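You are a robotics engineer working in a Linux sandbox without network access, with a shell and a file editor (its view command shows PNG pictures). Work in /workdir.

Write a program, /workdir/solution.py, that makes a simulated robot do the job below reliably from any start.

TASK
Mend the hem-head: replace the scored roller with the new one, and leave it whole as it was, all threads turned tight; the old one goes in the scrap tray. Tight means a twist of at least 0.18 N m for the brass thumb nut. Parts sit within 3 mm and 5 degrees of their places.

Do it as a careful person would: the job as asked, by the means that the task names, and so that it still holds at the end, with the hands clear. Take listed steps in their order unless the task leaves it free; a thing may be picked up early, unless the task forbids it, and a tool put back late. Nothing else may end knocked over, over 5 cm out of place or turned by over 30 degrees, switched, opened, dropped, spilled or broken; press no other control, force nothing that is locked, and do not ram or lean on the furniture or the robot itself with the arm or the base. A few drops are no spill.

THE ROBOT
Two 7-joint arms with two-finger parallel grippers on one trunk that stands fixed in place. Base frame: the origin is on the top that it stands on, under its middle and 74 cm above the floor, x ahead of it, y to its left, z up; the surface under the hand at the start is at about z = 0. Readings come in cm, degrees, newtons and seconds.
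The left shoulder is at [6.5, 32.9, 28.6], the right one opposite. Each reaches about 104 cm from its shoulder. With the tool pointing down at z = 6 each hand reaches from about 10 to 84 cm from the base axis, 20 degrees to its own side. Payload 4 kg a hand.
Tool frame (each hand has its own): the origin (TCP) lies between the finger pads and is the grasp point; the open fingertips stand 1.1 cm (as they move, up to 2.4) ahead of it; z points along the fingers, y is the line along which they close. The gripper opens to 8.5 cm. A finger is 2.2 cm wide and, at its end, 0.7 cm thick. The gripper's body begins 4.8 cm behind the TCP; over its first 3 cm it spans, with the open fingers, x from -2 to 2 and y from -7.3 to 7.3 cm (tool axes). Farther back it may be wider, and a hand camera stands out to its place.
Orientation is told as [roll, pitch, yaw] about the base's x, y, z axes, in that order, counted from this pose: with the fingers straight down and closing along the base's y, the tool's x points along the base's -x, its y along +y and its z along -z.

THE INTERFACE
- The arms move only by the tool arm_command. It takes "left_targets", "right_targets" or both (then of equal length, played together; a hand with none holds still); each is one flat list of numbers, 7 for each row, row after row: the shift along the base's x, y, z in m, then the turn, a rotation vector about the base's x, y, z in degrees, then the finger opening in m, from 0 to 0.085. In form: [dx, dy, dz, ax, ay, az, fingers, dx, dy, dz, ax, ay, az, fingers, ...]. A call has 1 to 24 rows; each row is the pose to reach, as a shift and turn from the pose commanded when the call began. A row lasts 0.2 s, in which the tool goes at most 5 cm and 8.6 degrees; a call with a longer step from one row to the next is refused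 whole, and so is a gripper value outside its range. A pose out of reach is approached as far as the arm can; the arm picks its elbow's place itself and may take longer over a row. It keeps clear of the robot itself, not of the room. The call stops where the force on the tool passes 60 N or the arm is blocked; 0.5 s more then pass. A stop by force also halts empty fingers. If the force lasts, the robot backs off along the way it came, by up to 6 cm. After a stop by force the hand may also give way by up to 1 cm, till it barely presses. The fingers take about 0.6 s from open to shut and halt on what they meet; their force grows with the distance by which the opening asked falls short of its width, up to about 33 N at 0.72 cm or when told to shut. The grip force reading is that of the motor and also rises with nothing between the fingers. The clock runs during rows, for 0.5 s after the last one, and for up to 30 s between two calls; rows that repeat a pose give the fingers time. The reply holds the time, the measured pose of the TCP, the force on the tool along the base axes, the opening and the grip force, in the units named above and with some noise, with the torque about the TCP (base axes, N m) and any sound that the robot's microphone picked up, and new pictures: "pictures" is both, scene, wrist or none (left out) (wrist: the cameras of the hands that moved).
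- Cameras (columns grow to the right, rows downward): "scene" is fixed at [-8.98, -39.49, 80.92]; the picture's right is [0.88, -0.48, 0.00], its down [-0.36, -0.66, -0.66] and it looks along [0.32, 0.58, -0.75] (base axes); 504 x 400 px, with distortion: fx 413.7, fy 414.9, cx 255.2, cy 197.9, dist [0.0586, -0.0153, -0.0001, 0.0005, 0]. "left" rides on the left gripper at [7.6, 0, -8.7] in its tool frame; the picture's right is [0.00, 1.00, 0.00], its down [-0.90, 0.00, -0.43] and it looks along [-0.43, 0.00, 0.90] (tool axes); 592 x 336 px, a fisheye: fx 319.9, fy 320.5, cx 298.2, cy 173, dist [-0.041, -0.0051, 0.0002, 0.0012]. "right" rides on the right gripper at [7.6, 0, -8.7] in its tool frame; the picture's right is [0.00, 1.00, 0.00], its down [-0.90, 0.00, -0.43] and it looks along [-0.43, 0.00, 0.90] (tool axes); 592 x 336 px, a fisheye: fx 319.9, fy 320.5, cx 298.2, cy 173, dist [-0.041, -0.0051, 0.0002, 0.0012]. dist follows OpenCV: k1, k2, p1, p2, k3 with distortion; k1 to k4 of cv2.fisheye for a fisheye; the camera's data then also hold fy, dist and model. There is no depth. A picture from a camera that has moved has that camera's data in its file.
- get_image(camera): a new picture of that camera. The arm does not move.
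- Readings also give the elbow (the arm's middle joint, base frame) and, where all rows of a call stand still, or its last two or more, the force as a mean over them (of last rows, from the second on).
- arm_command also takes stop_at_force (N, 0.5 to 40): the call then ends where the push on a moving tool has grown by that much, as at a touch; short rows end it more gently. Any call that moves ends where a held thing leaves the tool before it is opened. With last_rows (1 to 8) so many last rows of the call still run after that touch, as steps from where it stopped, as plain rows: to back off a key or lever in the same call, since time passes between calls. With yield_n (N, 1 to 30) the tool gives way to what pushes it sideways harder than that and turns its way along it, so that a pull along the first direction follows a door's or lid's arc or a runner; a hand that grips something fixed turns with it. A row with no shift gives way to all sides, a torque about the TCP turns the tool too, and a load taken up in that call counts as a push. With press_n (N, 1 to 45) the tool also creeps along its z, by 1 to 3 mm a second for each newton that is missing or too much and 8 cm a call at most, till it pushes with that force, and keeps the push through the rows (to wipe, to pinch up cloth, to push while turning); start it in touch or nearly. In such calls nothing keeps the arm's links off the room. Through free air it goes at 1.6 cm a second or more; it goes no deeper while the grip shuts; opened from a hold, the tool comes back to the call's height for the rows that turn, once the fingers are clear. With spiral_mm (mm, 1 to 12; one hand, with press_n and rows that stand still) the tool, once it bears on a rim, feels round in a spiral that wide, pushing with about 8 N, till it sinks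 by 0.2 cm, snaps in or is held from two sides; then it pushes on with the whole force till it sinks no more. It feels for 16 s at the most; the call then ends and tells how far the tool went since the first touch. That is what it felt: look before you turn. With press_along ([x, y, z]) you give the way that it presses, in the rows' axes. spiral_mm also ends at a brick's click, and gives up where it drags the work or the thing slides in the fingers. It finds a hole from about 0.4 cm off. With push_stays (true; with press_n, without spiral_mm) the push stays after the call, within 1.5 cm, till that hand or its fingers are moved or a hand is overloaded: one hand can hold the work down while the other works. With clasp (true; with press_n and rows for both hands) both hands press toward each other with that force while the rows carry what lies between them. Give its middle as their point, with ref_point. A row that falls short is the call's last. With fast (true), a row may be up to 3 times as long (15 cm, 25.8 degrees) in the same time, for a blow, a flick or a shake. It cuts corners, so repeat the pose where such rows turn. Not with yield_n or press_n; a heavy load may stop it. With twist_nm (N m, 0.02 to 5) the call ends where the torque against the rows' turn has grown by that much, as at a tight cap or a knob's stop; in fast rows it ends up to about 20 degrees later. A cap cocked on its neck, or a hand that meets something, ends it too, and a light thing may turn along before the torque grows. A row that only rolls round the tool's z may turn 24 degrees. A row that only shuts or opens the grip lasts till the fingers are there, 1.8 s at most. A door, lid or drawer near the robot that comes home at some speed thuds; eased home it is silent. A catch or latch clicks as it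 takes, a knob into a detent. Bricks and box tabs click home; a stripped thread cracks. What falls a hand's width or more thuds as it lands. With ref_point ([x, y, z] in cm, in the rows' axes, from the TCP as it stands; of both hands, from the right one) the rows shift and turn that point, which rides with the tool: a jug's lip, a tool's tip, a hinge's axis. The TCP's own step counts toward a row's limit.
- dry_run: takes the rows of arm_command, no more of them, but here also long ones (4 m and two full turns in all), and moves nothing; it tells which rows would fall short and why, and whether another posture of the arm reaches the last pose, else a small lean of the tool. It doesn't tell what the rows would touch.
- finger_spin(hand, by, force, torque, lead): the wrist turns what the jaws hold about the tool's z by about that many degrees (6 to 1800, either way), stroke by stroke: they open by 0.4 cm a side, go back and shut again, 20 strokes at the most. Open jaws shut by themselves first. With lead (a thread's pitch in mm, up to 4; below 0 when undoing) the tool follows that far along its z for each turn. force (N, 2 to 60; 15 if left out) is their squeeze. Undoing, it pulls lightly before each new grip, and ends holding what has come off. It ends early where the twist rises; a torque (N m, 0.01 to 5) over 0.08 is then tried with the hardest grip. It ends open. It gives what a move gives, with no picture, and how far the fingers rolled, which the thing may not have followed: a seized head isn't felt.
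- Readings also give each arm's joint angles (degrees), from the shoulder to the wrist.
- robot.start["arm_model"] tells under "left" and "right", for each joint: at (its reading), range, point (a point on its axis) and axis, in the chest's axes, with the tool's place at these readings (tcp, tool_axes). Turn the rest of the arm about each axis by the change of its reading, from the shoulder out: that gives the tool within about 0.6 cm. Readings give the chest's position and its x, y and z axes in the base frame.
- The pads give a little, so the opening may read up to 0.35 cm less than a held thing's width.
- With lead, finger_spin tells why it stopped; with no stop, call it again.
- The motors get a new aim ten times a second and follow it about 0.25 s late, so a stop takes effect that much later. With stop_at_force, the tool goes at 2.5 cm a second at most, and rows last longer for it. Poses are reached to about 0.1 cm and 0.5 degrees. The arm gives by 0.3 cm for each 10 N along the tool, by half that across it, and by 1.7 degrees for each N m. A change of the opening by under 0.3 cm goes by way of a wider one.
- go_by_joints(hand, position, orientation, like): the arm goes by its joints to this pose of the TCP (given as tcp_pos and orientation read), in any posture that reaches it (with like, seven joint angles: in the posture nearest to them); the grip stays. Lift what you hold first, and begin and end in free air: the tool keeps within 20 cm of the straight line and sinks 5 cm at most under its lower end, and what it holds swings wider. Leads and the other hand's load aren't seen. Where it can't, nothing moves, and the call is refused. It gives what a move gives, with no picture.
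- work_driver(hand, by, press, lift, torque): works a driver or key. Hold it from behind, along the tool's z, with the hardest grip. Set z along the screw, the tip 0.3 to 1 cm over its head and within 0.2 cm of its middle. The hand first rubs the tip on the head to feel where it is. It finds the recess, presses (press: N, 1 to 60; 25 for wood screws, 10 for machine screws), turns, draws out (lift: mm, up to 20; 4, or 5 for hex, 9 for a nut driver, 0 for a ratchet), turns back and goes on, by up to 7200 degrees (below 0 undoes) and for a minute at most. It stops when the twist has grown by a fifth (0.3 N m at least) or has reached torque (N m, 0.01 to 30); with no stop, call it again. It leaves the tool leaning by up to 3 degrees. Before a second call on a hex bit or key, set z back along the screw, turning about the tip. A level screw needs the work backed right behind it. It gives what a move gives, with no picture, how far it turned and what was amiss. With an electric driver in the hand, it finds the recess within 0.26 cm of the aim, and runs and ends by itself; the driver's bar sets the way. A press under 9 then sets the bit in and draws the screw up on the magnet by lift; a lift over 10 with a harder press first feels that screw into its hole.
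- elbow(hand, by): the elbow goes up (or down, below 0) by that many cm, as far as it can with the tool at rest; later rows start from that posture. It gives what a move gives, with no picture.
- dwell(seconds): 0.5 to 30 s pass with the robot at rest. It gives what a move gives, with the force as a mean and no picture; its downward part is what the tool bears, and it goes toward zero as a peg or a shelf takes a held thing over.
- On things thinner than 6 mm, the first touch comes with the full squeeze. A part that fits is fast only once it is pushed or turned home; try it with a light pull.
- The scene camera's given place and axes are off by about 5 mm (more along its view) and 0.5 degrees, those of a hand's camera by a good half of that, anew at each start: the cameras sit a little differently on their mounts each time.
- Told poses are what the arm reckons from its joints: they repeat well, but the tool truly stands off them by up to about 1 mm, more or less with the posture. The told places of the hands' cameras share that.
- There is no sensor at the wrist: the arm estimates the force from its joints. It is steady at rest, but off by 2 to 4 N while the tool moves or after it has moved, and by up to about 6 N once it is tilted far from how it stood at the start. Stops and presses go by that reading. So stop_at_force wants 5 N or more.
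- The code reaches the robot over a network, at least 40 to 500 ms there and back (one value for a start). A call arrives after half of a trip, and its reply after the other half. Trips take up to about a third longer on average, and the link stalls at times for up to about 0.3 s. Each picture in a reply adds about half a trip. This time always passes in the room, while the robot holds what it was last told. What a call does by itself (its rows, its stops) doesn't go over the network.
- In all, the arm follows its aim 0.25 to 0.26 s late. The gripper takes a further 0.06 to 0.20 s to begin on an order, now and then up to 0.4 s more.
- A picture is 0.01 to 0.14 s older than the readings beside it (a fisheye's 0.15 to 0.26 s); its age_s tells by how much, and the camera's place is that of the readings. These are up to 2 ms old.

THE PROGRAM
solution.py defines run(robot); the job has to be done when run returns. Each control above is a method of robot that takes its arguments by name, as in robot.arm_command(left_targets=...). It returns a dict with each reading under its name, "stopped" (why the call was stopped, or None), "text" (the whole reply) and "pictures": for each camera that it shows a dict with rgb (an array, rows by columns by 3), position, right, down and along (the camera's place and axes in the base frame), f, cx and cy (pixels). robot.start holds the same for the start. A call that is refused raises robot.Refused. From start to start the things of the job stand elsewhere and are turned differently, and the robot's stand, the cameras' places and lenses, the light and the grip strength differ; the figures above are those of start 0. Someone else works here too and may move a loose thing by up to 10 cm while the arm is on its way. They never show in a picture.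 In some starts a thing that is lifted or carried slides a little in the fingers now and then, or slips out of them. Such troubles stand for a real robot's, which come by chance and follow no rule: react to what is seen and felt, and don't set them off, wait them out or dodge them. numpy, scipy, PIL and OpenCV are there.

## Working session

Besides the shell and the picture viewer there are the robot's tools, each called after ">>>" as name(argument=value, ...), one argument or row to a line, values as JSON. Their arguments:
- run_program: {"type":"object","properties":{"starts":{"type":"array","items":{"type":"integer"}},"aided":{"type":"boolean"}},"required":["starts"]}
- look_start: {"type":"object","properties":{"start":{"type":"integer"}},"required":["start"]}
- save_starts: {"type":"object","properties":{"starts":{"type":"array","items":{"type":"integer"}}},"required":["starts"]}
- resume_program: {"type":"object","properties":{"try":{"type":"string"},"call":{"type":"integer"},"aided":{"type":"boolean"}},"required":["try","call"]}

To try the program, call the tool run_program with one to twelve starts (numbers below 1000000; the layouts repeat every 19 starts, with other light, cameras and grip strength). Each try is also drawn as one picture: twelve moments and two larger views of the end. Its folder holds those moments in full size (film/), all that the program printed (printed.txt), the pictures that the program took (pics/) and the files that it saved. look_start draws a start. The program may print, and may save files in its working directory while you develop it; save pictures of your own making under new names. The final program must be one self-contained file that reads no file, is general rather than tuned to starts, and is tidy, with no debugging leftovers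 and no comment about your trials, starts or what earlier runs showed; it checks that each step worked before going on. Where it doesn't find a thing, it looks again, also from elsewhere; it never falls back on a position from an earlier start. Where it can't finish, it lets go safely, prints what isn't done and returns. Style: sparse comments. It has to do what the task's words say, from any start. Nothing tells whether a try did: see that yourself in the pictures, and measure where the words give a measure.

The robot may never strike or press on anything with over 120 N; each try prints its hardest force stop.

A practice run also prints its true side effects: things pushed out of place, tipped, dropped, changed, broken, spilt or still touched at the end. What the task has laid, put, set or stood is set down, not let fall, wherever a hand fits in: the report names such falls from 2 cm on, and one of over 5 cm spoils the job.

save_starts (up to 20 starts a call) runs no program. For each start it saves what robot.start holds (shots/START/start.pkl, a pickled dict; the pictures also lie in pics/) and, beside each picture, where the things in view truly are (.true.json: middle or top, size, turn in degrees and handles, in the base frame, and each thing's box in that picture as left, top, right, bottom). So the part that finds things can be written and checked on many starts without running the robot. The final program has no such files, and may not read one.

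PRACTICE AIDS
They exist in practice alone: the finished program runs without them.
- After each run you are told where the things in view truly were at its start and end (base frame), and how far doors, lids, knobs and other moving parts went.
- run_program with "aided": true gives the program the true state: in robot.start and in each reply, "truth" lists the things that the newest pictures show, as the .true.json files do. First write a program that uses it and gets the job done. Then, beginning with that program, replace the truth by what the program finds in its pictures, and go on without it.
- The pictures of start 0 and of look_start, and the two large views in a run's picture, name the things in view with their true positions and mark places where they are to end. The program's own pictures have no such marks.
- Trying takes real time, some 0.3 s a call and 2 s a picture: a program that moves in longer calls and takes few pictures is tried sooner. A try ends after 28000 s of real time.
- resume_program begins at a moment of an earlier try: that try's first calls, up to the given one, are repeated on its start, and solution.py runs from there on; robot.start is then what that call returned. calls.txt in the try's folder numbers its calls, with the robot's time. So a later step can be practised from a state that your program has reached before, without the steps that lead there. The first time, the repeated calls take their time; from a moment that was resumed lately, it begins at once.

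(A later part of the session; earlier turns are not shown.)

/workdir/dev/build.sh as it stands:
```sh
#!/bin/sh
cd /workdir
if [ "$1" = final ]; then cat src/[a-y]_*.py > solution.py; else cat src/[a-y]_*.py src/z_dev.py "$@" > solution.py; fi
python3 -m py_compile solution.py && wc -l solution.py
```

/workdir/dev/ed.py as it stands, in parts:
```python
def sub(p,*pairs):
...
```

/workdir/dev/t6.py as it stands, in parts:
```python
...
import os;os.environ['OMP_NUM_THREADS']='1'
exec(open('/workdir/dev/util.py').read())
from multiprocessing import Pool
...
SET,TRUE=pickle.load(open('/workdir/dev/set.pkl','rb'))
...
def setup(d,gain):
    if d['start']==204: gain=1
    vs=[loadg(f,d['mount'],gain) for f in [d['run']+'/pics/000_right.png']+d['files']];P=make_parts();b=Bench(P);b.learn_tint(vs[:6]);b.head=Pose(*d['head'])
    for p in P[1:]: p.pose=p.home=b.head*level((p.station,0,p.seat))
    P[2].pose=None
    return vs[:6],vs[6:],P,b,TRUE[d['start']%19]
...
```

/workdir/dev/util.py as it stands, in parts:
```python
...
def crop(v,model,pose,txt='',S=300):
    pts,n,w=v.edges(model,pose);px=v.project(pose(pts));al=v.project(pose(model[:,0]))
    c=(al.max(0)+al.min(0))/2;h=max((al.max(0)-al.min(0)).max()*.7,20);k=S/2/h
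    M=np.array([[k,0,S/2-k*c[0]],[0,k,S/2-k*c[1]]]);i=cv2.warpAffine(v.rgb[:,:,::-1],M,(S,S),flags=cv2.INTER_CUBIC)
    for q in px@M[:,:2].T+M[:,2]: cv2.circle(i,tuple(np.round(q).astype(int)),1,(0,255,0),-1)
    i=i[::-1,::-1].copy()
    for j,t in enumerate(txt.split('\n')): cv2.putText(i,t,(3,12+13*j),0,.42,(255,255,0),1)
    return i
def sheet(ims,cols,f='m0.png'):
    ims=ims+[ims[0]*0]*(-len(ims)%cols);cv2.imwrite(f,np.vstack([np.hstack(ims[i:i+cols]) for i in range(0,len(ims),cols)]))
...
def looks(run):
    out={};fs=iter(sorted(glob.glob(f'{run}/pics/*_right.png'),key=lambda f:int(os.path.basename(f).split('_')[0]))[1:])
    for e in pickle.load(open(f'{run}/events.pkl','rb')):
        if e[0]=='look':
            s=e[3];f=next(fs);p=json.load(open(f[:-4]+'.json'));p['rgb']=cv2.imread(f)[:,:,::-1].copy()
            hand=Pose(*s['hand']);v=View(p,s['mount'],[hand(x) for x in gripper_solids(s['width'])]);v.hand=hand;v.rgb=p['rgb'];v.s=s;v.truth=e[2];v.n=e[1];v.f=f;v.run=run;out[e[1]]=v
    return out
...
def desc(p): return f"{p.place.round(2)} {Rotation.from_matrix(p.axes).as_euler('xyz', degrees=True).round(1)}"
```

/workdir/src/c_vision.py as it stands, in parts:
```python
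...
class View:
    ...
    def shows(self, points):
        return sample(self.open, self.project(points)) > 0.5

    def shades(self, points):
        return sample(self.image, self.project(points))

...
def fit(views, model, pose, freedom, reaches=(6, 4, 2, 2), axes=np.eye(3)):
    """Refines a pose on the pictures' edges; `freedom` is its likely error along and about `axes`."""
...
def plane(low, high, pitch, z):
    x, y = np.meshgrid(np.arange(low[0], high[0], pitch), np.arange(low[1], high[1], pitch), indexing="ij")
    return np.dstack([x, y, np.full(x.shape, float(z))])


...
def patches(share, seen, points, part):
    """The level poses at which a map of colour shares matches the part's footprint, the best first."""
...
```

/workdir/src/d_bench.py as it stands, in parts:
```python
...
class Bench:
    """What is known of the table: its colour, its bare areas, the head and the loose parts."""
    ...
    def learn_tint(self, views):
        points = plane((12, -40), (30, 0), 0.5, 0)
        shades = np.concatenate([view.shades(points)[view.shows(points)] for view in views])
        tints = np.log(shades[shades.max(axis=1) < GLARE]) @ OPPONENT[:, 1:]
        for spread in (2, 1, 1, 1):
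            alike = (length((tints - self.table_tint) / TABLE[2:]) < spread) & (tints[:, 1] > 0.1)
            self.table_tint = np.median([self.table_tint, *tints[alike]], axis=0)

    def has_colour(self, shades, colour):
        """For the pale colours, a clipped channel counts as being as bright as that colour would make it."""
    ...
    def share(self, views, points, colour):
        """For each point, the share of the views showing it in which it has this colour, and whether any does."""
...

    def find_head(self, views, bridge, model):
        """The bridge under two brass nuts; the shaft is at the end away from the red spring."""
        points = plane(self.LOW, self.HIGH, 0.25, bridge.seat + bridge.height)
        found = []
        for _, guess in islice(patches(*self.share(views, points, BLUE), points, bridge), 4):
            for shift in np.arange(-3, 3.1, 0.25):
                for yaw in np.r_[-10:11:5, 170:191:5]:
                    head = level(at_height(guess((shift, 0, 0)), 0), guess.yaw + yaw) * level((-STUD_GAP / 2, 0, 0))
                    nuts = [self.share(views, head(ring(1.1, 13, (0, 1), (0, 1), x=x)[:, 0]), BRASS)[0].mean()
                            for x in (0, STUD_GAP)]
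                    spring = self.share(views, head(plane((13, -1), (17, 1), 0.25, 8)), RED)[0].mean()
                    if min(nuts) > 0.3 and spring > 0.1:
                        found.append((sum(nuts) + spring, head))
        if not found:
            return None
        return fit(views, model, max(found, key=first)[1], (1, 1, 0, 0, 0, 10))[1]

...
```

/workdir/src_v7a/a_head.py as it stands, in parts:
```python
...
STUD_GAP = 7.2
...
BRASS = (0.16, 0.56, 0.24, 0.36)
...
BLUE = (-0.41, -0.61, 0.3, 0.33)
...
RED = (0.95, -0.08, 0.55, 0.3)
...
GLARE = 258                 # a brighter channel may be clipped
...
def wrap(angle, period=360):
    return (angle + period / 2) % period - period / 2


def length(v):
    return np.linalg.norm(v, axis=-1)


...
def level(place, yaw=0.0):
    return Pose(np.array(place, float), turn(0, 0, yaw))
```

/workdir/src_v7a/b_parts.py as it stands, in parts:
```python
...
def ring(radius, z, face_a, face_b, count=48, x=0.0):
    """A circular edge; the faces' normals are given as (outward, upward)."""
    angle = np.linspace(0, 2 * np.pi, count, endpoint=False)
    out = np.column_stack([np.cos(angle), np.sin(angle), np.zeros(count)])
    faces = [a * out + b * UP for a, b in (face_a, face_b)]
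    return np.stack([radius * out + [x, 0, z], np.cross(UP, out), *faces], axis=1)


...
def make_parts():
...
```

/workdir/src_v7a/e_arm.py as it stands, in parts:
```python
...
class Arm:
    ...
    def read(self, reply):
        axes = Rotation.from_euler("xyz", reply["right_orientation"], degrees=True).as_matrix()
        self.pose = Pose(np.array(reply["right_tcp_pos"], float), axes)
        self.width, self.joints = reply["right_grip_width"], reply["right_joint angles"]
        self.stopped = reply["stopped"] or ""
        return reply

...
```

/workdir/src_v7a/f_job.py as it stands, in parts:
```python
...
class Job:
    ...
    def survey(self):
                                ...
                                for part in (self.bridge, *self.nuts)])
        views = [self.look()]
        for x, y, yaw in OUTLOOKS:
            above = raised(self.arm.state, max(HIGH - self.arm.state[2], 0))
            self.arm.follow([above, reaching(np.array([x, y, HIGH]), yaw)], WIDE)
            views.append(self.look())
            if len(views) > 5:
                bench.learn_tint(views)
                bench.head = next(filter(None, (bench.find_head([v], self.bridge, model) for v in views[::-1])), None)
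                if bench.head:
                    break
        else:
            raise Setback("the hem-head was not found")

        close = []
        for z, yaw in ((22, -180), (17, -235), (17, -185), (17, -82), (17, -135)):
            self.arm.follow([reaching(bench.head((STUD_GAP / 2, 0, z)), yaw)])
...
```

```bash
cd /workdir; cat > dev/t11.py <<'E'
exec(open('/workdir/dev/util.py').read())
L=looks('runs/057_start204');vs=list(L.values())[:14]
P=make_parts();b=Bench(P);b.learn_tint(vs[:6]);print(b.table_tint);b.learn_tint(vs[:7]);print(b.table_tint)
head=level((19,16,0),90);ims=[]
model=np.concatenate([p.edges+np.outer([1,0,0,0],[p.station,0,p.seat]) for p in P[5:]])
for v in vs:
    pts=plane(b.LOW,b.HIGH,.25,11.2)
    pt=list(islice(patches(*b.share([v],pts,BLUE),pts,P[5]),2))
    nuts=[b.share([v],head(ring(1.1,13,(0,1),(0,1),x=x)[:,0]),BRASS)[0].mean() for x in (0,7.2)]
    sh=v.shades(head(ring(1.1,13,(0,1),(0,1))[:,0]))
    sb=v.shades(head(plane((2,-1),(5,1),.25,11.2))).reshape(-1,3)
    sp=b.share([v],head(plane((13,-1),(17,1),.25,8)),RED)[0].mean()
    h=b.find_head([v],P[5],model)
    print(v.n,[(round(s,2),g.place[:2].round(1).tolist()) for s,g in pt],np.round(nuts,2),round(sp,2),np.median(sh,0).round(),np.median(sb,0).round(),h and desc(h))
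    ims.append(crop(v,model,head,str(v.n),220))
sheet(ims,7)
E
python3 dev/t11.py
```

```text
[0.052 0.117]
[0.052 0.117]
4 [] [0. 0.] 0.0 [266. 267. 267.] [266. 266. 266.] None
7 [] [0. 0.] 0.41 [266. 266. 265.] [263. 266. 266.] None
10 [] [0. 0.] 0.0 [265. 266. 266.] [266. 266. 266.] None
13 [(np.float32(0.78), [-7.2, -24.0]), (np.float32(0.77), [-5.0, -22.5])] [0. 0.] 0.0 [266. 266. 267.] [265. 266. 266.] None
16 [(np.float32(0.46), [20.5, 17.8]), (np.float32(0.32), [19.5, 12.8])] [0.08 0.  ] 0.5 [242. 252. 216.] [174. 254. 264.] None
19 [(np.float32(0.53), [19.8, 19.2])] [0. 0.] 0.4 [266. 266. 211.] [149. 217. 266.] None
22 [(np.float32(0.49), [19.2, 21.5]), (np.float32(0.41), [19.0, 17.2])] [0.23 0.  ] 0.39 [266. 266. 175.] [130. 200. 266.] None
26 [(np.float32(0.51), [19.2, 21.8]), (np.float32(0.42), [19.5, 17.0])] [0.65 0.69] 0.45 [265. 257. 148.] [109. 168. 266.] [19.12 16.28  0.  ] [ 0.   0.  89.5]
29 [] [0. 0.] 0.42 [266. 266. 265.] [246. 266. 266.] None
32 [] [0. 0.] 0.0 [266. 266. 266.] [266. 266. 265.] None
35 [(np.float32(0.77), [-7.2, -24.0]), (np.float32(0.76), [-5.2, -22.8])] [0. 0.] 0.0 [266. 266. 266.] [266. 266. 266.] None
38 [(np.float32(0.47), [20.5, 18.0]), (np.float32(0.33), [19.5, 12.5])] [0.08 0.  ] 0.5 [239. 245. 210.] [173. 248. 264.] [19.79 15.07  0.  ] [ 0.   0.  90.7]
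41 [(np.float32(0.45), [19.8, 19.2])] [0. 0.] 0.45 [266. 266. 216.] [152. 221. 266.] None
44 [(np.float32(0.51), [19.5, 19.2])] [0.65 0.  ] 0.46 [266. 250. 136.] [126. 180. 266.] [19.37 15.8   0.  ] [ 0.   0.  89.6]
```

View /workdir/m0.png

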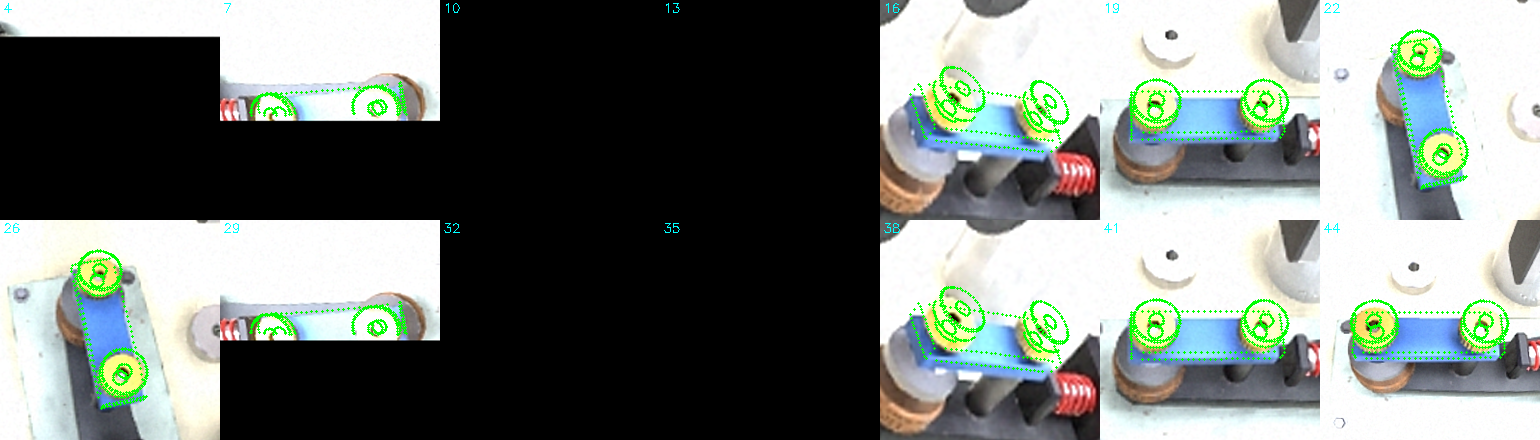

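```bash
cd /workdir; cp -r src src_v7b; cat > /tmp/e.py <<'E'
exec(open('/workdir/dev/ed.py').read())
sub('d_bench.py',
('''    def find_head(self, views, bridge, model):
''','''    def brassy(self, view, points):
        """The share of these points that look like brass, which glare turns pale yellow."""
        shades = view.shades(points)
        glared = (shades[:, :2].min(axis=1) > GLARE) & (shades[:, 2] < GLARE - 25)
        return np.mean(view.shows(points) & (self.has_colour(shades, BRASS) | glared))

    def find_head(self, view, bridge, model):
'''),
('patches(*self.share(views, points, BLUE)','patches(*self.share([view], points, BLUE)'),
('''                    nuts = [self.share(views, head(ring(1.1, 13, (0, 1), (0, 1), x=x)[:, 0]), BRASS)[0].mean()
                            for x in (0, STUD_GAP)]
                    spring = self.share(views, head(''','''                    nuts = [self.brassy(view, head(ring(1.1, 13, (0, 1), (0, 1), x=x)[:, 0])) for x in (0, STUD_GAP)]
                    spring = self.share([view], head('''),
('return fit(views, model, max(found','return fit([view], model, max(found'))
sub('f_job.py',('bench.find_head([v], self','bench.find_head(v, self'))
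E
python3 /tmp/e.py
cat > dev/t12.py <<'E'
# head finder on saved survey pictures
import sys;A=sys.argv[1:];sys.argv=sys.argv[:1]
exec(open('/workdir/dev/t6.py').read())
OLD='SRC' in os.environ
def one(a):
    d,gain=a;views,close,P,b,T=setup(d,gain)
    model=np.concatenate([p.edges+np.outer([1,0,0,0],[p.station,0,p.seat]) for p in P[5:]]);out=[]
    for v in views[::-1]:
        v.camera=v.told
        h=b.find_head([v] if OLD else v,P[5],model)
        out.append(-1 if not h else max(length(h.place-b.head.place),abs(wrap(h.yaw-b.head.yaw))/10))
    return d['start'],*out
S=[d for k,d in enumerate(SET) if k%int(A[1])==0 or d['start'] in (204,133,6051,6053,6014)]
for gain in map(float,A[0].split(',')):
    with Pool(2) as p: R=np.array(p.map(one,[(d,gain) for d in S]))
    E=R[:,1:];fst=np.array([next((e for e in r if e>=0),-1) for r in E])
    print(gain,len(R),'found per view',(E>=0).sum(0),'wrong per view',(E>2).sum(0),'none',R[fst<0,0][:12],'first wrong',R[fst>1.5,0],'max',fst.max().round(2))
E
time python3 dev/t12.py 1,1.6 2; time SRC=src_v7b python3 dev/t12.py 1,1.6 2
```

```text
1.0 54 found per view [52 48  0  0  3  0] wrong per view [0 0 0 0 0 0] none [] first wrong [] max 0.99
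1.6 54 found per view [46 48  0  0  0  0] wrong per view [0 0 0 0 0 0] none [] first wrong [] max 0.98
1.0 54 found per view [50 47  0  0  0  0] wrong per view [0 0 0 0 0 0] none [204.] first wrong [] max 1.06
Still running in the background as job /tmp/bash_jobs.1000/f9e2f1074b09 (pid 10733).
real	6m9.615s
user	11m36.382s
sys	0m7.958s
```

```bash
cd /workdir; kill -- -$(cat /tmp/bash_jobs.1000/f9e2f1074b09/pid) 2>/dev/null; sleep 2; pkill -f t12.py; rm -rf src_v7; cp -r src src_v7; dev/build.sh final; awk 'length>120' solution.py; python3 - <<'E'
import ast,re,collections
s=open('/workdir/solution.py').read();t=ast.parse(s)
names=collections.Counter(re.findall(r'[A-Za-z_]\w*',s))
d=set()
for n in ast.walk(t):
    if isinstance(n,(ast.FunctionDef,ast.ClassDef)): d.add(n.name)
    if isinstance(n,ast.Name) and isinstance(n.ctx,ast.Store): d.add(n.id)
    if isinstance(n,ast.Attribute) and isinstance(n.ctx,ast.Store): d.add(n.attr)
    if isinstance(n,ast.alias): d.add(n.asname or n.name)
print('unused',[n for n in d if names[n]<2])
for f in ast.walk(t):
    if isinstance(f,ast.FunctionDef):
        used={n.id for n in ast.walk(f) if isinstance(n,ast.Name) and isinstance(n.ctx,ast.Load)}
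        st={n.id for n in ast.walk(f) if isinstance(n,ast.Name) and isinstance(n.ctx,ast.Store)}|{a.arg for a in f.args.args}
        u=st-used-{'_','self'}
        if u: print(f.name,u)
E
grep -n -E 'truth|open\(|pickle|print\(' solution.py; ps aux | grep -c 't12'
```

```text
1470 solution.py
unused ['__post_init__', '__mul__', '__call__', 'run']
499:def footprint(part, pose, points, margin=0.0):
521:        inside, near, around = (footprint(part, level((0, 0, 0), yaw), kernel, m) for m in (0, 0.2, 1.4))
591:        return np.any([footprint(part, part.pose, self.cells, 2) for part in self.parts if part.pose], axis=0)
638:        if self.tray.pose and footprint(self.tray, self.tray.pose, place, -1):
654:                covered = footprint(part, part.pose, self.cells)
656:                    covered &= ~footprint(part, part.pose, self.cells, -0.7)
792:        if any(p.on_head and footprint(p, p.pose, place) and 0 < place[2] - p.seat < p.height for p in others):
1351:        inside = footprint(self.tray, self.tray.pose, part.pose(part.middle), -1.5)
1431:                print(f"Trying again: {setback}.")
1466:        print(f"Stopped: {trouble}. Not done: {', '.join(map(first, steps))}.")
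1470:        print(f"The hand is not clear: {setback}.")
1
```

>>> run_program(
  starts=[210,211,212,213,214,215,216,217,218,219],
)

```text
start 210: the program ran to its end; ended at 922 s after 477 calls; force stops 0; side effects: none; picture: runs/058_start210/film.png
truly, at the start (base frame, cm): new roller middle [32.5, 15.6, 1.0], turned 160.0 degrees; bevelled pre-hem roller middle [19.0, 16.0, 9.0], turned -90.0 degrees; blue bearing bridge middle [19.0, 19.6, 10.6], turned -90.0 degrees; brass thumb nut middle [19.0, 16.0, 12.1], turned -90.0 degrees; brass thumb nut middle [19.0, 23.2, 12.1], turned -90.0 degrees; scored roller middle [19.0, 16.0, 5.9], turned -90.0 degrees; scrap tray top [11.0, -16.0, 0.4], turned -90.0 degrees; leaflet middle [52.2, 19.9, 13.3], turned -90.0 degrees
truly, at the end (base frame, cm): new roller middle [19.0, 16.0, 5.9], turned 158.0 degrees; bevelled pre-hem roller middle [19.0, 16.0, 9.0], turned -80.0 degrees; blue bearing bridge middle [19.0, 19.6, 10.6], turned -91.0 degrees; brass thumb nut middle [19.0, 16.0, 12.1], turned -136.0 degrees; brass thumb nut middle [19.0, 23.2, 12.1], turned -131.0 degrees; scored roller middle [11.1, -16.0, 1.4], turned -80.0 degrees; scrap tray top [11.0, -16.0, 0.4], turned -90.0 degrees; scrap tray middle [11.0, -16.0, 1.4], turned -90.0 degrees; leaflet middle [52.2, 19.9, 13.3], turned -90.0 degrees

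start 211: the program ran to its end; ended at 914 s after 509 calls; force stops 0; side effects: none; picture: runs/058_start211/film.png
truly, at the start (base frame, cm): new roller middle [24.1, -3.2, 1.0], turned -87.0 degrees; bevelled pre-hem roller middle [19.0, 16.0, 9.0], turned -90.0 degrees; blue bearing bridge middle [19.0, 19.6, 10.6], turned -90.0 degrees; brass thumb nut middle [19.0, 16.0, 12.1], turned -90.0 degrees; brass thumb nut middle [19.0, 23.2, 12.1], turned -90.0 degrees; scored roller middle [19.0, 16.0, 5.9], turned -90.0 degrees; scrap tray top [11.0, -16.0, 0.4], turned -90.0 degrees; leaflet middle [41.7, 25.1, 13.3], turned -104.0 degrees
truly, at the end (base frame, cm): new roller middle [19.0, 16.0, 5.9], turned -73.0 degrees; bevelled pre-hem roller middle [19.0, 16.0, 9.0], turned -12.0 degrees; blue bearing bridge middle [19.0, 19.6, 10.6], turned -90.0 degrees; brass thumb nut middle [19.0, 16.0, 12.1], turned -136.0 degrees; brass thumb nut middle [19.0, 23.2, 12.1], turned -151.0 degrees; scored roller middle [11.0, -16.0, 1.4], turned -80.0 degrees; scrap tray top [11.0, -16.0, 0.4], turned -90.0 degrees; scrap tray middle [11.0, -16.0, 1.4], turned -90.0 degrees; leaflet middle [41.7, 25.1, 13.3], turned -104.0 degrees
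Trying again: the part left the fingers.

start 212: the program ran to its end; ended at 1146 s after 565 calls; force stops 0; side effects: none; picture: runs/058_start212/film.png
truly, at the start (base frame, cm): new roller middle [29.6, -2.9, 1.0], turned -148.0 degrees; bevelled pre-hem roller middle [19.0, 16.0, 9.0], turned -90.0 degrees; blue bearing bridge middle [19.0, 19.6, 10.6], turned -90.0 degrees; brass thumb nut middle [19.0, 16.0, 12.1], turned -90.0 degrees; brass thumb nut middle [19.0, 23.2, 12.1], turned -90.0 degrees; scored roller middle [19.0, 16.0, 5.9], turned -90.0 degrees; scrap tray top [11.0, -16.0, 0.4], turned -90.0 degrees; leaflet middle [51.6, 9.9, 13.3], turned -91.0 degrees
truly, at the end (base frame, cm): new roller middle [19.0, 16.0, 5.9], turned -148.0 degrees; bevelled pre-hem roller middle [19.0, 16.0, 9.0], turned -96.0 degrees; blue bearing bridge middle [19.0, 19.6, 10.6], turned -90.0 degrees; brass thumb nut middle [19.0, 16.0, 12.1], turned 169.0 degrees; brass thumb nut middle [19.0, 23.2, 12.1], turned -133.0 degrees; scored roller middle [10.8, -15.9, 1.4], turned -80.0 degrees; scrap tray top [11.0, -16.0, 0.4], turned -90.0 degrees; leaflet middle [51.6, 9.9, 13.3], turned -91.0 degrees; scrap tray middle [11.0, -16.0, 1.4], turned -90.0 degrees
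Trying again: the part left the fingers.

start 213: the program ran to its end; ended at 1047 s after 474 calls; force stops 0; side effects: none; picture: runs/058_start213/film.png
truly, at the start (base frame, cm): new roller middle [5.8, 14.2, 1.0], turned 132.0 degrees; bevelled pre-hem roller middle [19.0, 26.0, 9.0], turned -90.0 degrees; blue bearing bridge middle [19.0, 29.6, 10.6], turned -90.0 degrees; brass thumb nut middle [19.0, 26.0, 12.1], turned -90.0 degrees; brass thumb nut middle [19.0, 33.2, 12.1], turned -90.0 degrees; scored roller middle [19.0, 26.0, 5.9], turned -90.0 degrees; scrap tray top [17.0, -0.3, 0.4], turned 58.0 degrees; leaflet middle [44.1, 31.3, 13.3], turned -85.0 degrees; scrap tray middle [17.0, -0.3, 1.4], turned 58.0 degrees
truly, at the end (base frame, cm): new roller middle [19.0, 26.0, 5.9], turned 132.0 degrees; bevelled pre-hem roller middle [19.0, 26.0, 9.0], turned -80.0 degrees; blue bearing bridge middle [19.1, 29.6, 10.6], turned -90.0 degrees; brass thumb nut middle [19.0, 26.0, 12.1], turned -123.0 degrees; brass thumb nut middle [19.0, 33.2, 12.1], turned -135.0 degrees; scored roller middle [17.1, -0.2, 1.4], turned -110.0 degrees; scrap tray top [17.0, -0.3, 0.4], turned 58.0 degrees; scrap tray middle [17.0, -0.3, 1.4], turned 58.0 degrees

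start 214: the program ran to its end; ended at 942 s after 491 calls; force stops 0; side effects: none; picture: runs/058_start214/film.png
truly, at the start (base frame, cm): new roller middle [10.7, -1.6, 1.0], turned -69.0 degrees; bevelled pre-hem roller middle [19.0, 16.0, 9.0], turned -90.0 degrees; blue bearing bridge middle [19.0, 19.6, 10.6], turned -90.0 degrees; brass thumb nut middle [19.0, 16.0, 12.1], turned -90.0 degrees; brass thumb nut middle [19.0, 23.2, 12.1], turned -90.0 degrees; scored roller middle [19.0, 16.0, 5.9], turned -90.0 degrees; scrap tray top [11.0, -16.0, 0.4], turned -90.0 degrees; leaflet middle [50.6, 11.0, 13.3], turned -87.0 degrees; scrap tray middle [11.0, -16.0, 1.4], turned -90.0 degrees
truly, at the end (base frame, cm): new roller middle [19.0, 16.0, 5.9], turned -58.0 degrees; bevelled pre-hem roller middle [19.0, 16.0, 9.0], turned -95.0 degrees; blue bearing bridge middle [19.0, 19.6, 10.6], turned -90.0 degrees; brass thumb nut middle [19.0, 16.0, 12.1], turned -136.0 degrees; brass thumb nut middle [19.0, 23.2, 12.1], turned -135.0 degrees; scored roller middle [11.0, -16.2, 1.4], turned -95.0 degrees; scrap tray top [11.0, -16.0, 0.4], turned -90.0 degrees; leaflet middle [50.6, 11.0, 13.3], turned -87.0 degrees; scrap tray middle [11.0, -16.0, 1.4], turned -90.0 degrees

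start 215: the program ran to its end; ended at 897 s after 474 calls; force stops 0; side effects: none; picture: runs/058_start215/film.png
truly, at the start (base frame, cm): new roller middle [28.2, 1.8, 1.0], turned -43.0 degrees; bevelled pre-hem roller middle [19.0, 16.0, 9.0], turned -90.0 degrees; blue bearing bridge middle [19.0, 19.6, 10.6], turned -90.0 degrees; brass thumb nut middle [19.0, 16.0, 12.1], turned -90.0 degrees; brass thumb nut middle [19.0, 23.2, 12.1], turned -90.0 degrees; scored roller middle [19.0, 16.0, 5.9], turned -90.0 degrees; scrap tray top [11.0, -16.0, 0.4], turned -90.0 degrees; leaflet middle [44.3, 6.4, 13.3], turned -87.0 degrees
truly, at the end (base frame, cm): new roller middle [19.0, 16.0, 5.9], turned -73.0 degrees; bevelled pre-hem roller middle [19.0, 16.0, 9.0], turned -95.0 degrees; blue bearing bridge middle [19.0, 19.6, 10.6], turned -90.0 degrees; brass thumb nut middle [19.0, 16.0, 12.1], turned -119.0 degrees; brass thumb nut middle [19.0, 23.2, 12.1], turned -131.0 degrees; scored roller middle [11.1, -16.1, 1.4], turned -79.0 degrees; scrap tray top [11.0, -16.0, 0.4], turned -90.0 degrees; leaflet middle [44.3, 6.4, 13.3], turned -87.0 degrees; scrap tray middle [11.0, -16.0, 1.4], turned -90.0 degrees

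start 216: the program ran to its end; ended at 1032 s after 568 calls; force stops 0; side effects: none; picture: runs/058_start216/film.png
truly, at the start (base frame, cm): new roller middle [26.1, -3.0, 1.0], turned -168.0 degrees; bevelled pre-hem roller middle [19.0, 16.0, 9.0], turned -90.0 degrees; blue bearing bridge middle [19.0, 19.6, 10.6], turned -90.0 degrees; brass thumb nut middle [19.0, 16.0, 12.1], turned -90.0 degrees; brass thumb nut middle [19.0, 23.2, 12.1], turned -90.0 degrees; scored roller middle [19.0, 16.0, 5.9], turned -90.0 degrees; scrap tray top [11.0, -16.0, 0.4], turned -90.0 degrees; leaflet middle [45.7, 15.0, 13.3], turned -94.0 degrees; scrap tray middle [11.0, -16.0, 1.4], turned -90.0 degrees
truly, at the end (base frame, cm): new roller middle [19.0, 16.0, 5.9], turned -169.0 degrees; bevelled pre-hem roller middle [19.0, 16.0, 9.0], turned -79.0 degrees; blue bearing bridge middle [19.0, 19.6, 10.6], turned -90.0 degrees; brass thumb nut middle [19.0, 16.0, 12.1], turned -93.0 degrees; brass thumb nut middle [19.0, 23.2, 12.1], turned -124.0 degrees; scored roller middle [11.1, -16.0, 1.4], turned -80.0 degrees; scrap tray top [11.0, -16.0, 0.4], turned -90.0 degrees; leaflet middle [45.7, 15.0, 13.3], turned -94.0 degrees; scrap tray middle [11.0, -16.0, 1.4], turned -90.0 degrees
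Trying again: the part left the fingers.
Trying again: the part left the fingers.

start 217: the program ran to its end; ended at 1290 s after 720 calls; force stops 0; side effects: none; picture: runs/058_start217/film.png
truly, at the start (base frame, cm): new roller middle [26.5, 2.3, 1.0], turned 51.0 degrees; bevelled pre-hem roller middle [19.0, 16.0, 9.0], turned -90.0 degrees; blue bearing bridge middle [19.0, 19.6, 10.6], turned -90.0 degrees; brass thumb nut middle [19.0, 16.0, 12.1], turned -90.0 degrees; brass thumb nut middle [19.0, 23.2, 12.1], turned -90.0 degrees; scored roller middle [19.0, 16.0, 5.9], turned -90.0 degrees; scrap tray top [11.0, -16.0, 0.4], turned -90.0 degrees; leaflet middle [45.9, 17.8, 13.3], turned -100.0 degrees
truly, at the end (base frame, cm): new roller middle [19.0, 16.0, 5.9], turned 59.0 degrees; bevelled pre-hem roller middle [19.0, 16.0, 9.0], turned -86.0 degrees; blue bearing bridge middle [19.0, 19.6, 10.6], turned -91.0 degrees; brass thumb nut middle [19.0, 16.0, 12.1], turned -145.0 degrees; brass thumb nut middle [19.0, 23.2, 12.1], turned -132.0 degrees; scored roller middle [10.8, -16.1, 1.4], turned -156.0 degrees; scrap tray top [11.0, -16.0, 0.4], turned -90.0 degrees; scrap tray middle [11.0, -16.0, 1.4], turned -90.0 degrees; leaflet middle [45.9, 17.8, 13.3], turned -100.0 degrees
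Trying again: the spacer did not come to stand on the table.
Trying again: the part left the fingers.
Trying again: the part left the fingers.
Trying again: the part left the fingers.
Trying again: the fingers do not get round the shaft nut.
Trying again: the fingers do not get round the shaft nut.

start 218: the program ran to its end; ended at 935 s after 470 calls; force stops 0; side effects: none; picture: runs/058_start218/film.png
truly, at the start (base frame, cm): new roller middle [19.1, 1.3, 1.0], turned 78.0 degrees; bronze spacer middle [19.0, 16.0, 7.5], turned -90.0 degrees; bevelled pre-hem roller middle [19.0, 16.0, 9.0], turned -90.0 degrees; blue bearing bridge middle [19.0, 19.6, 10.6], turned -90.0 degrees; brass thumb nut middle [19.0, 16.0, 12.1], turned -90.0 degrees; brass thumb nut middle [19.0, 23.2, 12.1], turned -90.0 degrees; scored roller middle [19.0, 16.0, 5.9], turned -90.0 degrees; scrap tray top [11.0, -16.0, 0.4], turned -90.0 degrees; leaflet middle [42.3, 25.7, 13.3], turned -96.0 degrees
truly, at the end (base frame, cm): new roller middle [19.0, 16.0, 5.9], turned 78.0 degrees; bronze spacer middle [19.0, 16.0, 7.5], turned -80.0 degrees; bevelled pre-hem roller middle [19.0, 16.0, 9.0], turned -96.0 degrees; blue bearing bridge middle [19.1, 19.6, 10.6], turned -90.0 degrees; brass thumb nut middle [19.0, 16.0, 12.1], turned -139.0 degrees; brass thumb nut middle [19.0, 23.2, 12.1], turned -166.0 degrees; scored roller middle [10.7, -16.0, 1.4], turned -80.0 degrees; scrap tray top [11.0, -16.0, 0.4], turned -90.0 degrees; scrap tray middle [11.0, -16.0, 1.4], turned -90.0 degrees; leaflet middle [42.3, 25.7, 13.3], turned -96.0 degrees

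start 219: the program ran to its end; ended at 1103 s after 476 calls; force stops 0; side effects: none; picture: runs/058_start219/film.png
truly, at the start (base frame, cm): new roller middle [31.2, 19.8, 1.0], turned -107.0 degrees; bevelled pre-hem roller middle [19.0, 16.0, 9.0], turned -90.0 degrees; blue bearing bridge middle [19.0, 19.6, 10.6], turned -90.0 degrees; brass thumb nut middle [19.0, 16.0, 12.1], turned -90.0 degrees; brass thumb nut middle [19.0, 23.2, 12.1], turned -90.0 degrees; scored roller middle [19.0, 16.0, 5.9], turned -90.0 degrees; scrap tray top [11.0, -16.0, 0.4], turned -90.0 degrees; leaflet middle [48.0, 22.7, 13.3], turned -91.0 degrees
truly, at the end (base frame, cm): new roller middle [19.0, 16.0, 5.9], turned -122.0 degrees; bevelled pre-hem roller middle [19.0, 16.0, 9.0], turned -95.0 degrees; blue bearing bridge middle [19.1, 19.7, 10.6], turned -90.0 degrees; brass thumb nut middle [19.0, 16.0, 12.1], turned -135.0 degrees; brass thumb nut middle [19.0, 23.2, 12.1], turned -136.0 degrees; scored roller middle [10.9, -16.2, 1.4], turned -155.0 degrees; scrap tray top [11.0, -16.0, 0.4], turned -90.0 degrees; scrap tray middle [11.0, -16.0, 1.4], turned -90.0 degrees; leaflet middle [48.0, 22.7, 13.3], turned -91.0 degrees
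```

```bash
cd /workdir; ls runs/058_start216; grep -n -i 'finger_spin' runs/058_start216/calls.txt | cut -c1-400 | tail -8; for s in 210 211 212 213 214 215 216 217 218 219; do echo $s $(grep -i finger_spin runs/058_start$s/calls.txt | grep -o 'torque[^,}]*' | head -20 | tr '\n' ';' | cut -c1-250); done
```

```text
calls.txt
film
film.png
pics
printed.txt
solution.py
446:446 780.1 s finger_spin
448:448 794.4 s finger_spin
556:556 1005.9 s finger_spin
558:558 1019.8 s finger_spin
210
211
212
213
214
215
216
217
218
219
```

View /workdir/runs/058_start217/film.png

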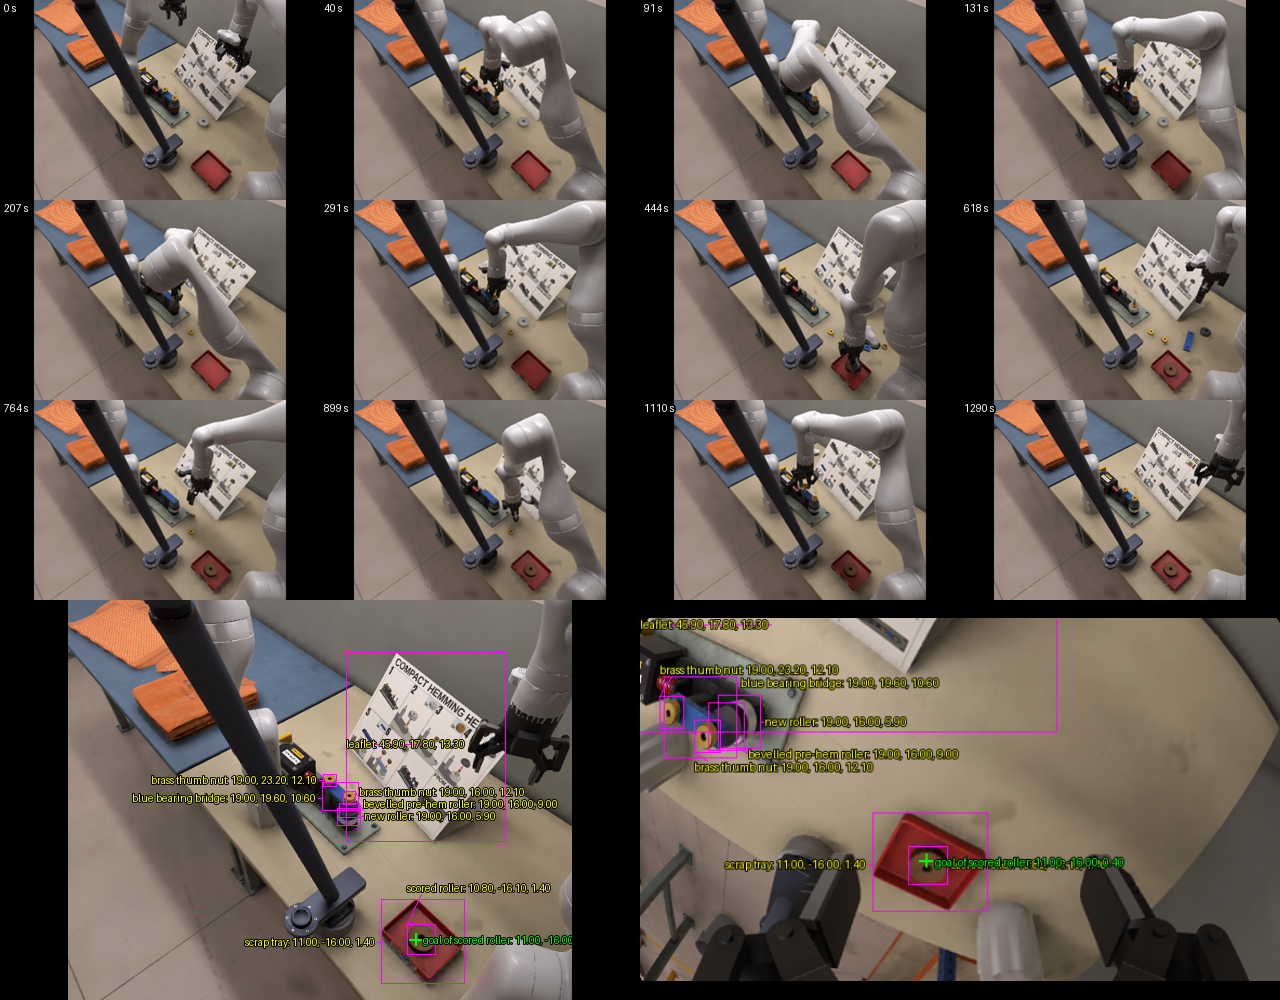

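>>> run_program(
  starts=[220,221,222,223,224,225,226,227,228],
)

```text
start 220: the program ran to its end; ended at 1016 s after 517 calls; force stops 0; side effects: none; picture: runs/059_start220/film.png
truly, at the start (base frame, cm): new roller middle [28.5, 16.0, 1.0], turned -180.0 degrees; bevelled pre-hem roller middle [19.0, 6.0, 9.0], turned -90.0 degrees; blue bearing bridge middle [19.0, 9.6, 10.6], turned -90.0 degrees; brass thumb nut middle [19.0, 6.0, 12.1], turned -90.0 degrees; brass thumb nut middle [19.0, 13.2, 12.1], turned -90.0 degrees; scored roller middle [19.0, 6.0, 5.9], turned -90.0 degrees; scrap tray top [21.3, -15.7, 0.4], turned -7.0 degrees; leaflet middle [46.5, 11.5, 13.3], turned -96.0 degrees; scrap tray middle [21.3, -15.7, 1.4], turned -7.0 degrees
truly, at the end (base frame, cm): new roller middle [19.0, 6.0, 5.9], turned -178.0 degrees; bevelled pre-hem roller middle [19.0, 6.0, 9.0], turned -98.0 degrees; blue bearing bridge middle [19.0, 9.6, 10.6], turned -90.0 degrees; brass thumb nut middle [19.0, 6.0, 12.1], turned -133.0 degrees; brass thumb nut middle [19.0, 13.2, 12.1], turned -132.0 degrees; scored roller middle [21.4, -15.7, 1.4], turned -6.0 degrees; scrap tray top [21.3, -15.7, 0.4], turned -7.0 degrees; scrap tray middle [21.3, -15.7, 1.4], turned -7.0 degrees; leaflet middle [46.5, 11.5, 13.3], turned -96.0 degrees
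Trying again: the part left the fingers.

start 221: the program ran to its end; ended at 864 s after 476 calls; force stops 0; side effects: none; picture: runs/059_start221/film.png
truly, at the start (base frame, cm): new roller middle [15.4, 6.2, 1.0], turned -122.0 degrees; bevelled pre-hem roller middle [19.0, 16.0, 9.0], turned -90.0 degrees; blue bearing bridge middle [19.0, 19.6, 10.6], turned -90.0 degrees; brass thumb nut middle [19.0, 16.0, 12.1], turned -90.0 degrees; brass thumb nut middle [19.0, 23.2, 12.1], turned -90.0 degrees; scored roller middle [19.0, 16.0, 5.9], turned -90.0 degrees; scrap tray top [20.2, -11.7, 0.4], turned -116.0 degrees; leaflet middle [51.6, 16.2, 13.3], turned -89.0 degrees; scrap tray middle [20.2, -11.7, 1.4], turned -116.0 degrees
truly, at the end (base frame, cm): new roller middle [19.0, 16.0, 5.9], turned -123.0 degrees; bevelled pre-hem roller middle [19.0, 16.0, 9.0], turned -95.0 degrees; blue bearing bridge middle [19.0, 19.6, 10.6], turned -90.0 degrees; brass thumb nut middle [19.0, 16.0, 12.1], turned -131.0 degrees; brass thumb nut middle [19.0, 23.2, 12.1], turned -131.0 degrees; scored roller middle [20.3, -11.7, 1.4], turned -110.0 degrees; scrap tray top [20.2, -11.7, 0.4], turned -116.0 degrees; scrap tray middle [20.2, -11.7, 1.4], turned -116.0 degrees; leaflet middle [51.6, 16.2, 13.3], turned -89.0 degrees

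start 222: the program ran to its end; ended at 939 s after 482 calls; force stops 0; side effects: none; picture: runs/059_start222/film.png
truly, at the start (base frame, cm): new roller middle [29.9, 17.4, 1.0], turned 58.0 degrees; bevelled pre-hem roller middle [19.0, 21.0, 9.0], turned -90.0 degrees; blue bearing bridge middle [19.0, 24.6, 10.6], turned -90.0 degrees; brass thumb nut middle [19.0, 21.0, 12.1], turned -90.0 degrees; brass thumb nut middle [19.0, 28.2, 12.1], turned -90.0 degrees; scored roller middle [19.0, 21.0, 5.9], turned -90.0 degrees; scrap tray top [23.2, 1.3, 0.4], turned 143.0 degrees; scrap tray middle [23.2, 1.3, 1.4], turned 143.0 degrees; leaflet middle [48.7, 31.1, 13.3], turned -79.0 degrees
truly, at the end (base frame, cm): new roller middle [19.0, 21.0, 5.9], turned 58.0 degrees; bevelled pre-hem roller middle [19.0, 21.0, 9.0], turned -96.0 degrees; blue bearing bridge middle [19.0, 24.6, 10.6], turned -90.0 degrees; brass thumb nut middle [19.0, 21.0, 12.1], turned -121.0 degrees; brass thumb nut middle [19.0, 28.2, 12.1], turned -105.0 degrees; scored roller middle [23.2, 1.2, 1.4], turned -95.0 degrees; scrap tray top [23.2, 1.3, 0.4], turned 143.0 degrees; scrap tray middle [23.2, 1.3, 1.4], turned 143.0 degrees

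start 223: the program ran to its end; ended at 875 s after 474 calls; force stops 0; side effects: none; picture: runs/059_start223/film.png
truly, at the start (base frame, cm): new roller middle [6.4, 18.7, 1.0], turned -22.0 degrees; bronze spacer middle [19.0, 16.0, 7.5], turned -90.0 degrees; bevelled pre-hem roller middle [19.0, 16.0, 9.0], turned -90.0 degrees; blue bearing bridge middle [19.0, 19.6, 10.6], turned -90.0 degrees; brass thumb nut middle [19.0, 16.0, 12.1], turned -90.0 degrees; brass thumb nut middle [19.0, 23.2, 12.1], turned -90.0 degrees; scored roller middle [19.0, 16.0, 5.9], turned -90.0 degrees; scrap tray top [21.2, -11.6, 0.4], turned 153.0 degrees; leaflet middle [43.4, 22.4, 13.3], turned -90.0 degrees; scrap tray middle [21.2, -11.6, 1.4], turned 153.0 degrees
truly, at the end (base frame, cm): new roller middle [19.0, 16.0, 5.9], turned -22.0 degrees; bronze spacer middle [19.0, 16.0, 7.5], turned -95.0 degrees; bevelled pre-hem roller middle [19.0, 16.1, 9.0], turned -95.0 degrees; blue bearing bridge middle [19.0, 19.6, 10.6], turned -90.0 degrees; brass thumb nut middle [19.0, 16.0, 12.1], turned -121.0 degrees; brass thumb nut middle [19.0, 23.2, 12.1], turned -134.0 degrees; scored roller middle [21.2, -11.5, 1.4], turned -20.0 degrees; scrap tray top [21.2, -11.6, 0.4], turned 153.0 degrees; scrap tray middle [21.2, -11.6, 1.4], turned 153.0 degrees; leaflet middle [43.4, 22.4, 13.3], turned -90.0 degrees

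start 224: the program ran to its end; ended at 940 s after 474 calls; force stops 0; side effects: none; picture: runs/059_start224/film.png
truly, at the start (base frame, cm): new roller middle [32.8, 5.3, 1.0], turned -79.0 degrees; bevelled pre-hem roller middle [19.0, 16.0, 9.0], turned -90.0 degrees; blue bearing bridge middle [19.0, 19.6, 10.6], turned -90.0 degrees; brass thumb nut middle [19.0, 16.0, 12.1], turned -90.0 degrees; brass thumb nut middle [19.0, 23.2, 12.1], turned -90.0 degrees; scored roller middle [19.0, 16.0, 5.9], turned -90.0 degrees; scrap tray top [11.0, -16.0, 0.4], turned -90.0 degrees; leaflet middle [49.3, 13.1, 13.3], turned -89.0 degrees
truly, at the end (base frame, cm): new roller middle [19.0, 16.0, 5.9], turned -94.0 degrees; bevelled pre-hem roller middle [19.0, 16.0, 9.0], turned -95.0 degrees; blue bearing bridge middle [19.0, 19.7, 10.6], turned -90.0 degrees; brass thumb nut middle [19.0, 16.0, 12.1], turned -133.0 degrees; brass thumb nut middle [19.0, 23.2, 12.1], turned -134.0 degrees; scored roller middle [11.1, -15.8, 1.4], turned -80.0 degrees; scrap tray top [11.0, -16.0, 0.4], turned -90.0 degrees; leaflet middle [49.3, 13.1, 13.3], turned -89.0 degrees; scrap tray middle [11.0, -16.0, 1.4], turned -90.0 degrees

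start 225: the program ran to its end; ended at 1018 s after 476 calls; force stops 0; side effects: none; picture: runs/059_start225/film.png
truly, at the start (base frame, cm): new roller middle [20.3, -4.1, 1.0], turned -143.0 degrees; bevelled pre-hem roller middle [19.0, 16.0, 9.0], turned -90.0 degrees; blue bearing bridge middle [19.0, 19.6, 10.6], turned -90.0 degrees; brass thumb nut middle [19.0, 16.0, 12.1], turned -90.0 degrees; brass thumb nut middle [19.0, 23.2, 12.1], turned -90.0 degrees; scored roller middle [19.0, 16.0, 5.9], turned -90.0 degrees; scrap tray top [11.0, -16.0, 0.4], turned -90.0 degrees; leaflet middle [41.7, 11.5, 13.3], turned -100.0 degrees; scrap tray middle [11.0, -16.0, 1.4], turned -90.0 degrees
truly, at the end (base frame, cm): new roller middle [19.0, 16.0, 5.9], turned -143.0 degrees; bevelled pre-hem roller middle [19.0, 16.0, 9.0], turned -95.0 degrees; blue bearing bridge middle [19.0, 19.6, 10.6], turned -90.0 degrees; brass thumb nut middle [19.0, 16.0, 12.1], turned -117.0 degrees; brass thumb nut middle [19.0, 23.2, 12.1], turned -178.0 degrees; scored roller middle [10.9, -16.0, 1.4], turned -156.0 degrees; scrap tray top [11.0, -16.0, 0.4], turned -90.0 degrees; leaflet middle [41.7, 11.5, 13.3], turned -100.0 degrees; scrap tray middle [11.0, -16.0, 1.4], turned -90.0 degrees

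start 226: the program ran to its end; ended at 954 s after 530 calls; force stops 0; side effects: none; picture: runs/059_start226/film.png
truly, at the start (base frame, cm): new roller middle [17.3, 2.4, 1.0], turned 139.0 degrees; bevelled pre-hem roller middle [19.0, 16.0, 9.0], turned -90.0 degrees; blue bearing bridge middle [19.0, 19.6, 10.6], turned -90.0 degrees; brass thumb nut middle [19.0, 16.0, 12.1], turned -90.0 degrees; brass thumb nut middle [19.0, 23.2, 12.1], turned -90.0 degrees; scored roller middle [19.0, 16.0, 5.9], turned -90.0 degrees; scrap tray top [11.0, -16.0, 0.4], turned -90.0 degrees; leaflet middle [46.5, 3.3, 13.3], turned -89.0 degrees
truly, at the end (base frame, cm): new roller middle [19.0, 16.1, 5.9], turned 139.0 degrees; bevelled pre-hem roller middle [19.0, 16.0, 9.0], turned -63.0 degrees; blue bearing bridge middle [19.0, 19.7, 10.6], turned -90.0 degrees; brass thumb nut middle [19.0, 16.0, 12.1], turned -152.0 degrees; brass thumb nut middle [19.0, 23.2, 12.1], turned -138.0 degrees; scored roller middle [11.2, -16.0, 1.4], turned -80.0 degrees; scrap tray top [11.0, -16.0, 0.4], turned -90.0 degrees; leaflet middle [46.5, 3.3, 13.3], turned -89.0 degrees; scrap tray middle [11.0, -16.0, 1.4], turned -90.0 degrees
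Trying again: the bevelled roller is not where it should be.

start 227: the program ran to its end; ended at 1129 s after 484 calls; force stops 0; side effects: none; picture: runs/059_start227/film.png
truly, at the start (base frame, cm): new roller middle [14.6, 1.5, 1.0], turned -163.0 degrees; bevelled pre-hem roller middle [19.0, 16.0, 9.0], turned -90.0 degrees; blue bearing bridge middle [19.0, 19.6, 10.6], turned -90.0 degrees; brass thumb nut middle [19.0, 16.0, 12.1], turned -90.0 degrees; brass thumb nut middle [19.0, 23.2, 12.1], turned -90.0 degrees; scored roller middle [19.0, 16.0, 5.9], turned -90.0 degrees; scrap tray top [11.0, -16.0, 0.4], turned -90.0 degrees; leaflet middle [42.4, 10.3, 13.3], turned -104.0 degrees; scrap tray middle [11.0, -16.0, 1.4], turned -90.0 degrees
truly, at the end (base frame, cm): new roller middle [19.0, 16.0, 5.9], turned -163.0 degrees; bevelled pre-hem roller middle [19.0, 16.0, 9.0], turned -95.0 degrees; blue bearing bridge middle [19.1, 19.6, 10.6], turned -90.0 degrees; brass thumb nut middle [19.0, 16.0, 12.1], turned -43.0 degrees; brass thumb nut middle [19.0, 23.2, 12.1], turned -132.0 degrees; scored roller middle [10.9, -16.1, 1.4], turned -156.0 degrees; scrap tray top [11.0, -16.0, 0.4], turned -90.0 degrees; leaflet middle [42.4, 10.3, 13.3], turned -104.0 degrees; scrap tray middle [11.0, -16.0, 1.4], turned -90.0 degrees

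start 228: the program ran to its end; ended at 947 s after 484 calls; force stops 0; side effects: none; picture: runs/059_start228/film.png
truly, at the start (base frame, cm): new roller middle [30.9, 7.9, 1.0], turned -179.0 degrees; bevelled pre-hem roller middle [19.0, 6.0, 9.0], turned -90.0 degrees; blue bearing bridge middle [19.0, 9.6, 10.6], turned -90.0 degrees; brass thumb nut middle [19.0, 6.0, 12.1], turned -90.0 degrees; brass thumb nut middle [19.0, 13.2, 12.1], turned -90.0 degrees; scored roller middle [19.0, 6.0, 5.9], turned -90.0 degrees; scrap tray top [13.3, -12.7, 0.4], turned -91.0 degrees; leaflet middle [49.3, 12.5, 13.3], turned -92.0 degrees
truly, at the end (base frame, cm): new roller middle [19.0, 6.0, 5.9], turned 166.0 degrees; bevelled pre-hem roller middle [19.0, 6.0, 9.0], turned -80.0 degrees; blue bearing bridge middle [19.0, 9.6, 10.6], turned -90.0 degrees; brass thumb nut middle [19.0, 6.0, 12.1], turned -106.0 degrees; brass thumb nut middle [19.0, 13.2, 12.1], turned -135.0 degrees; scored roller middle [13.3, -12.6, 1.4], turned -95.0 degrees; scrap tray top [13.3, -12.7, 0.4], turned -91.0 degrees; scrap tray middle [13.3, -12.7, 1.4], turned -91.0 degrees; leaflet middle [49.3, 12.5, 13.3], turned -92.0 degrees
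```

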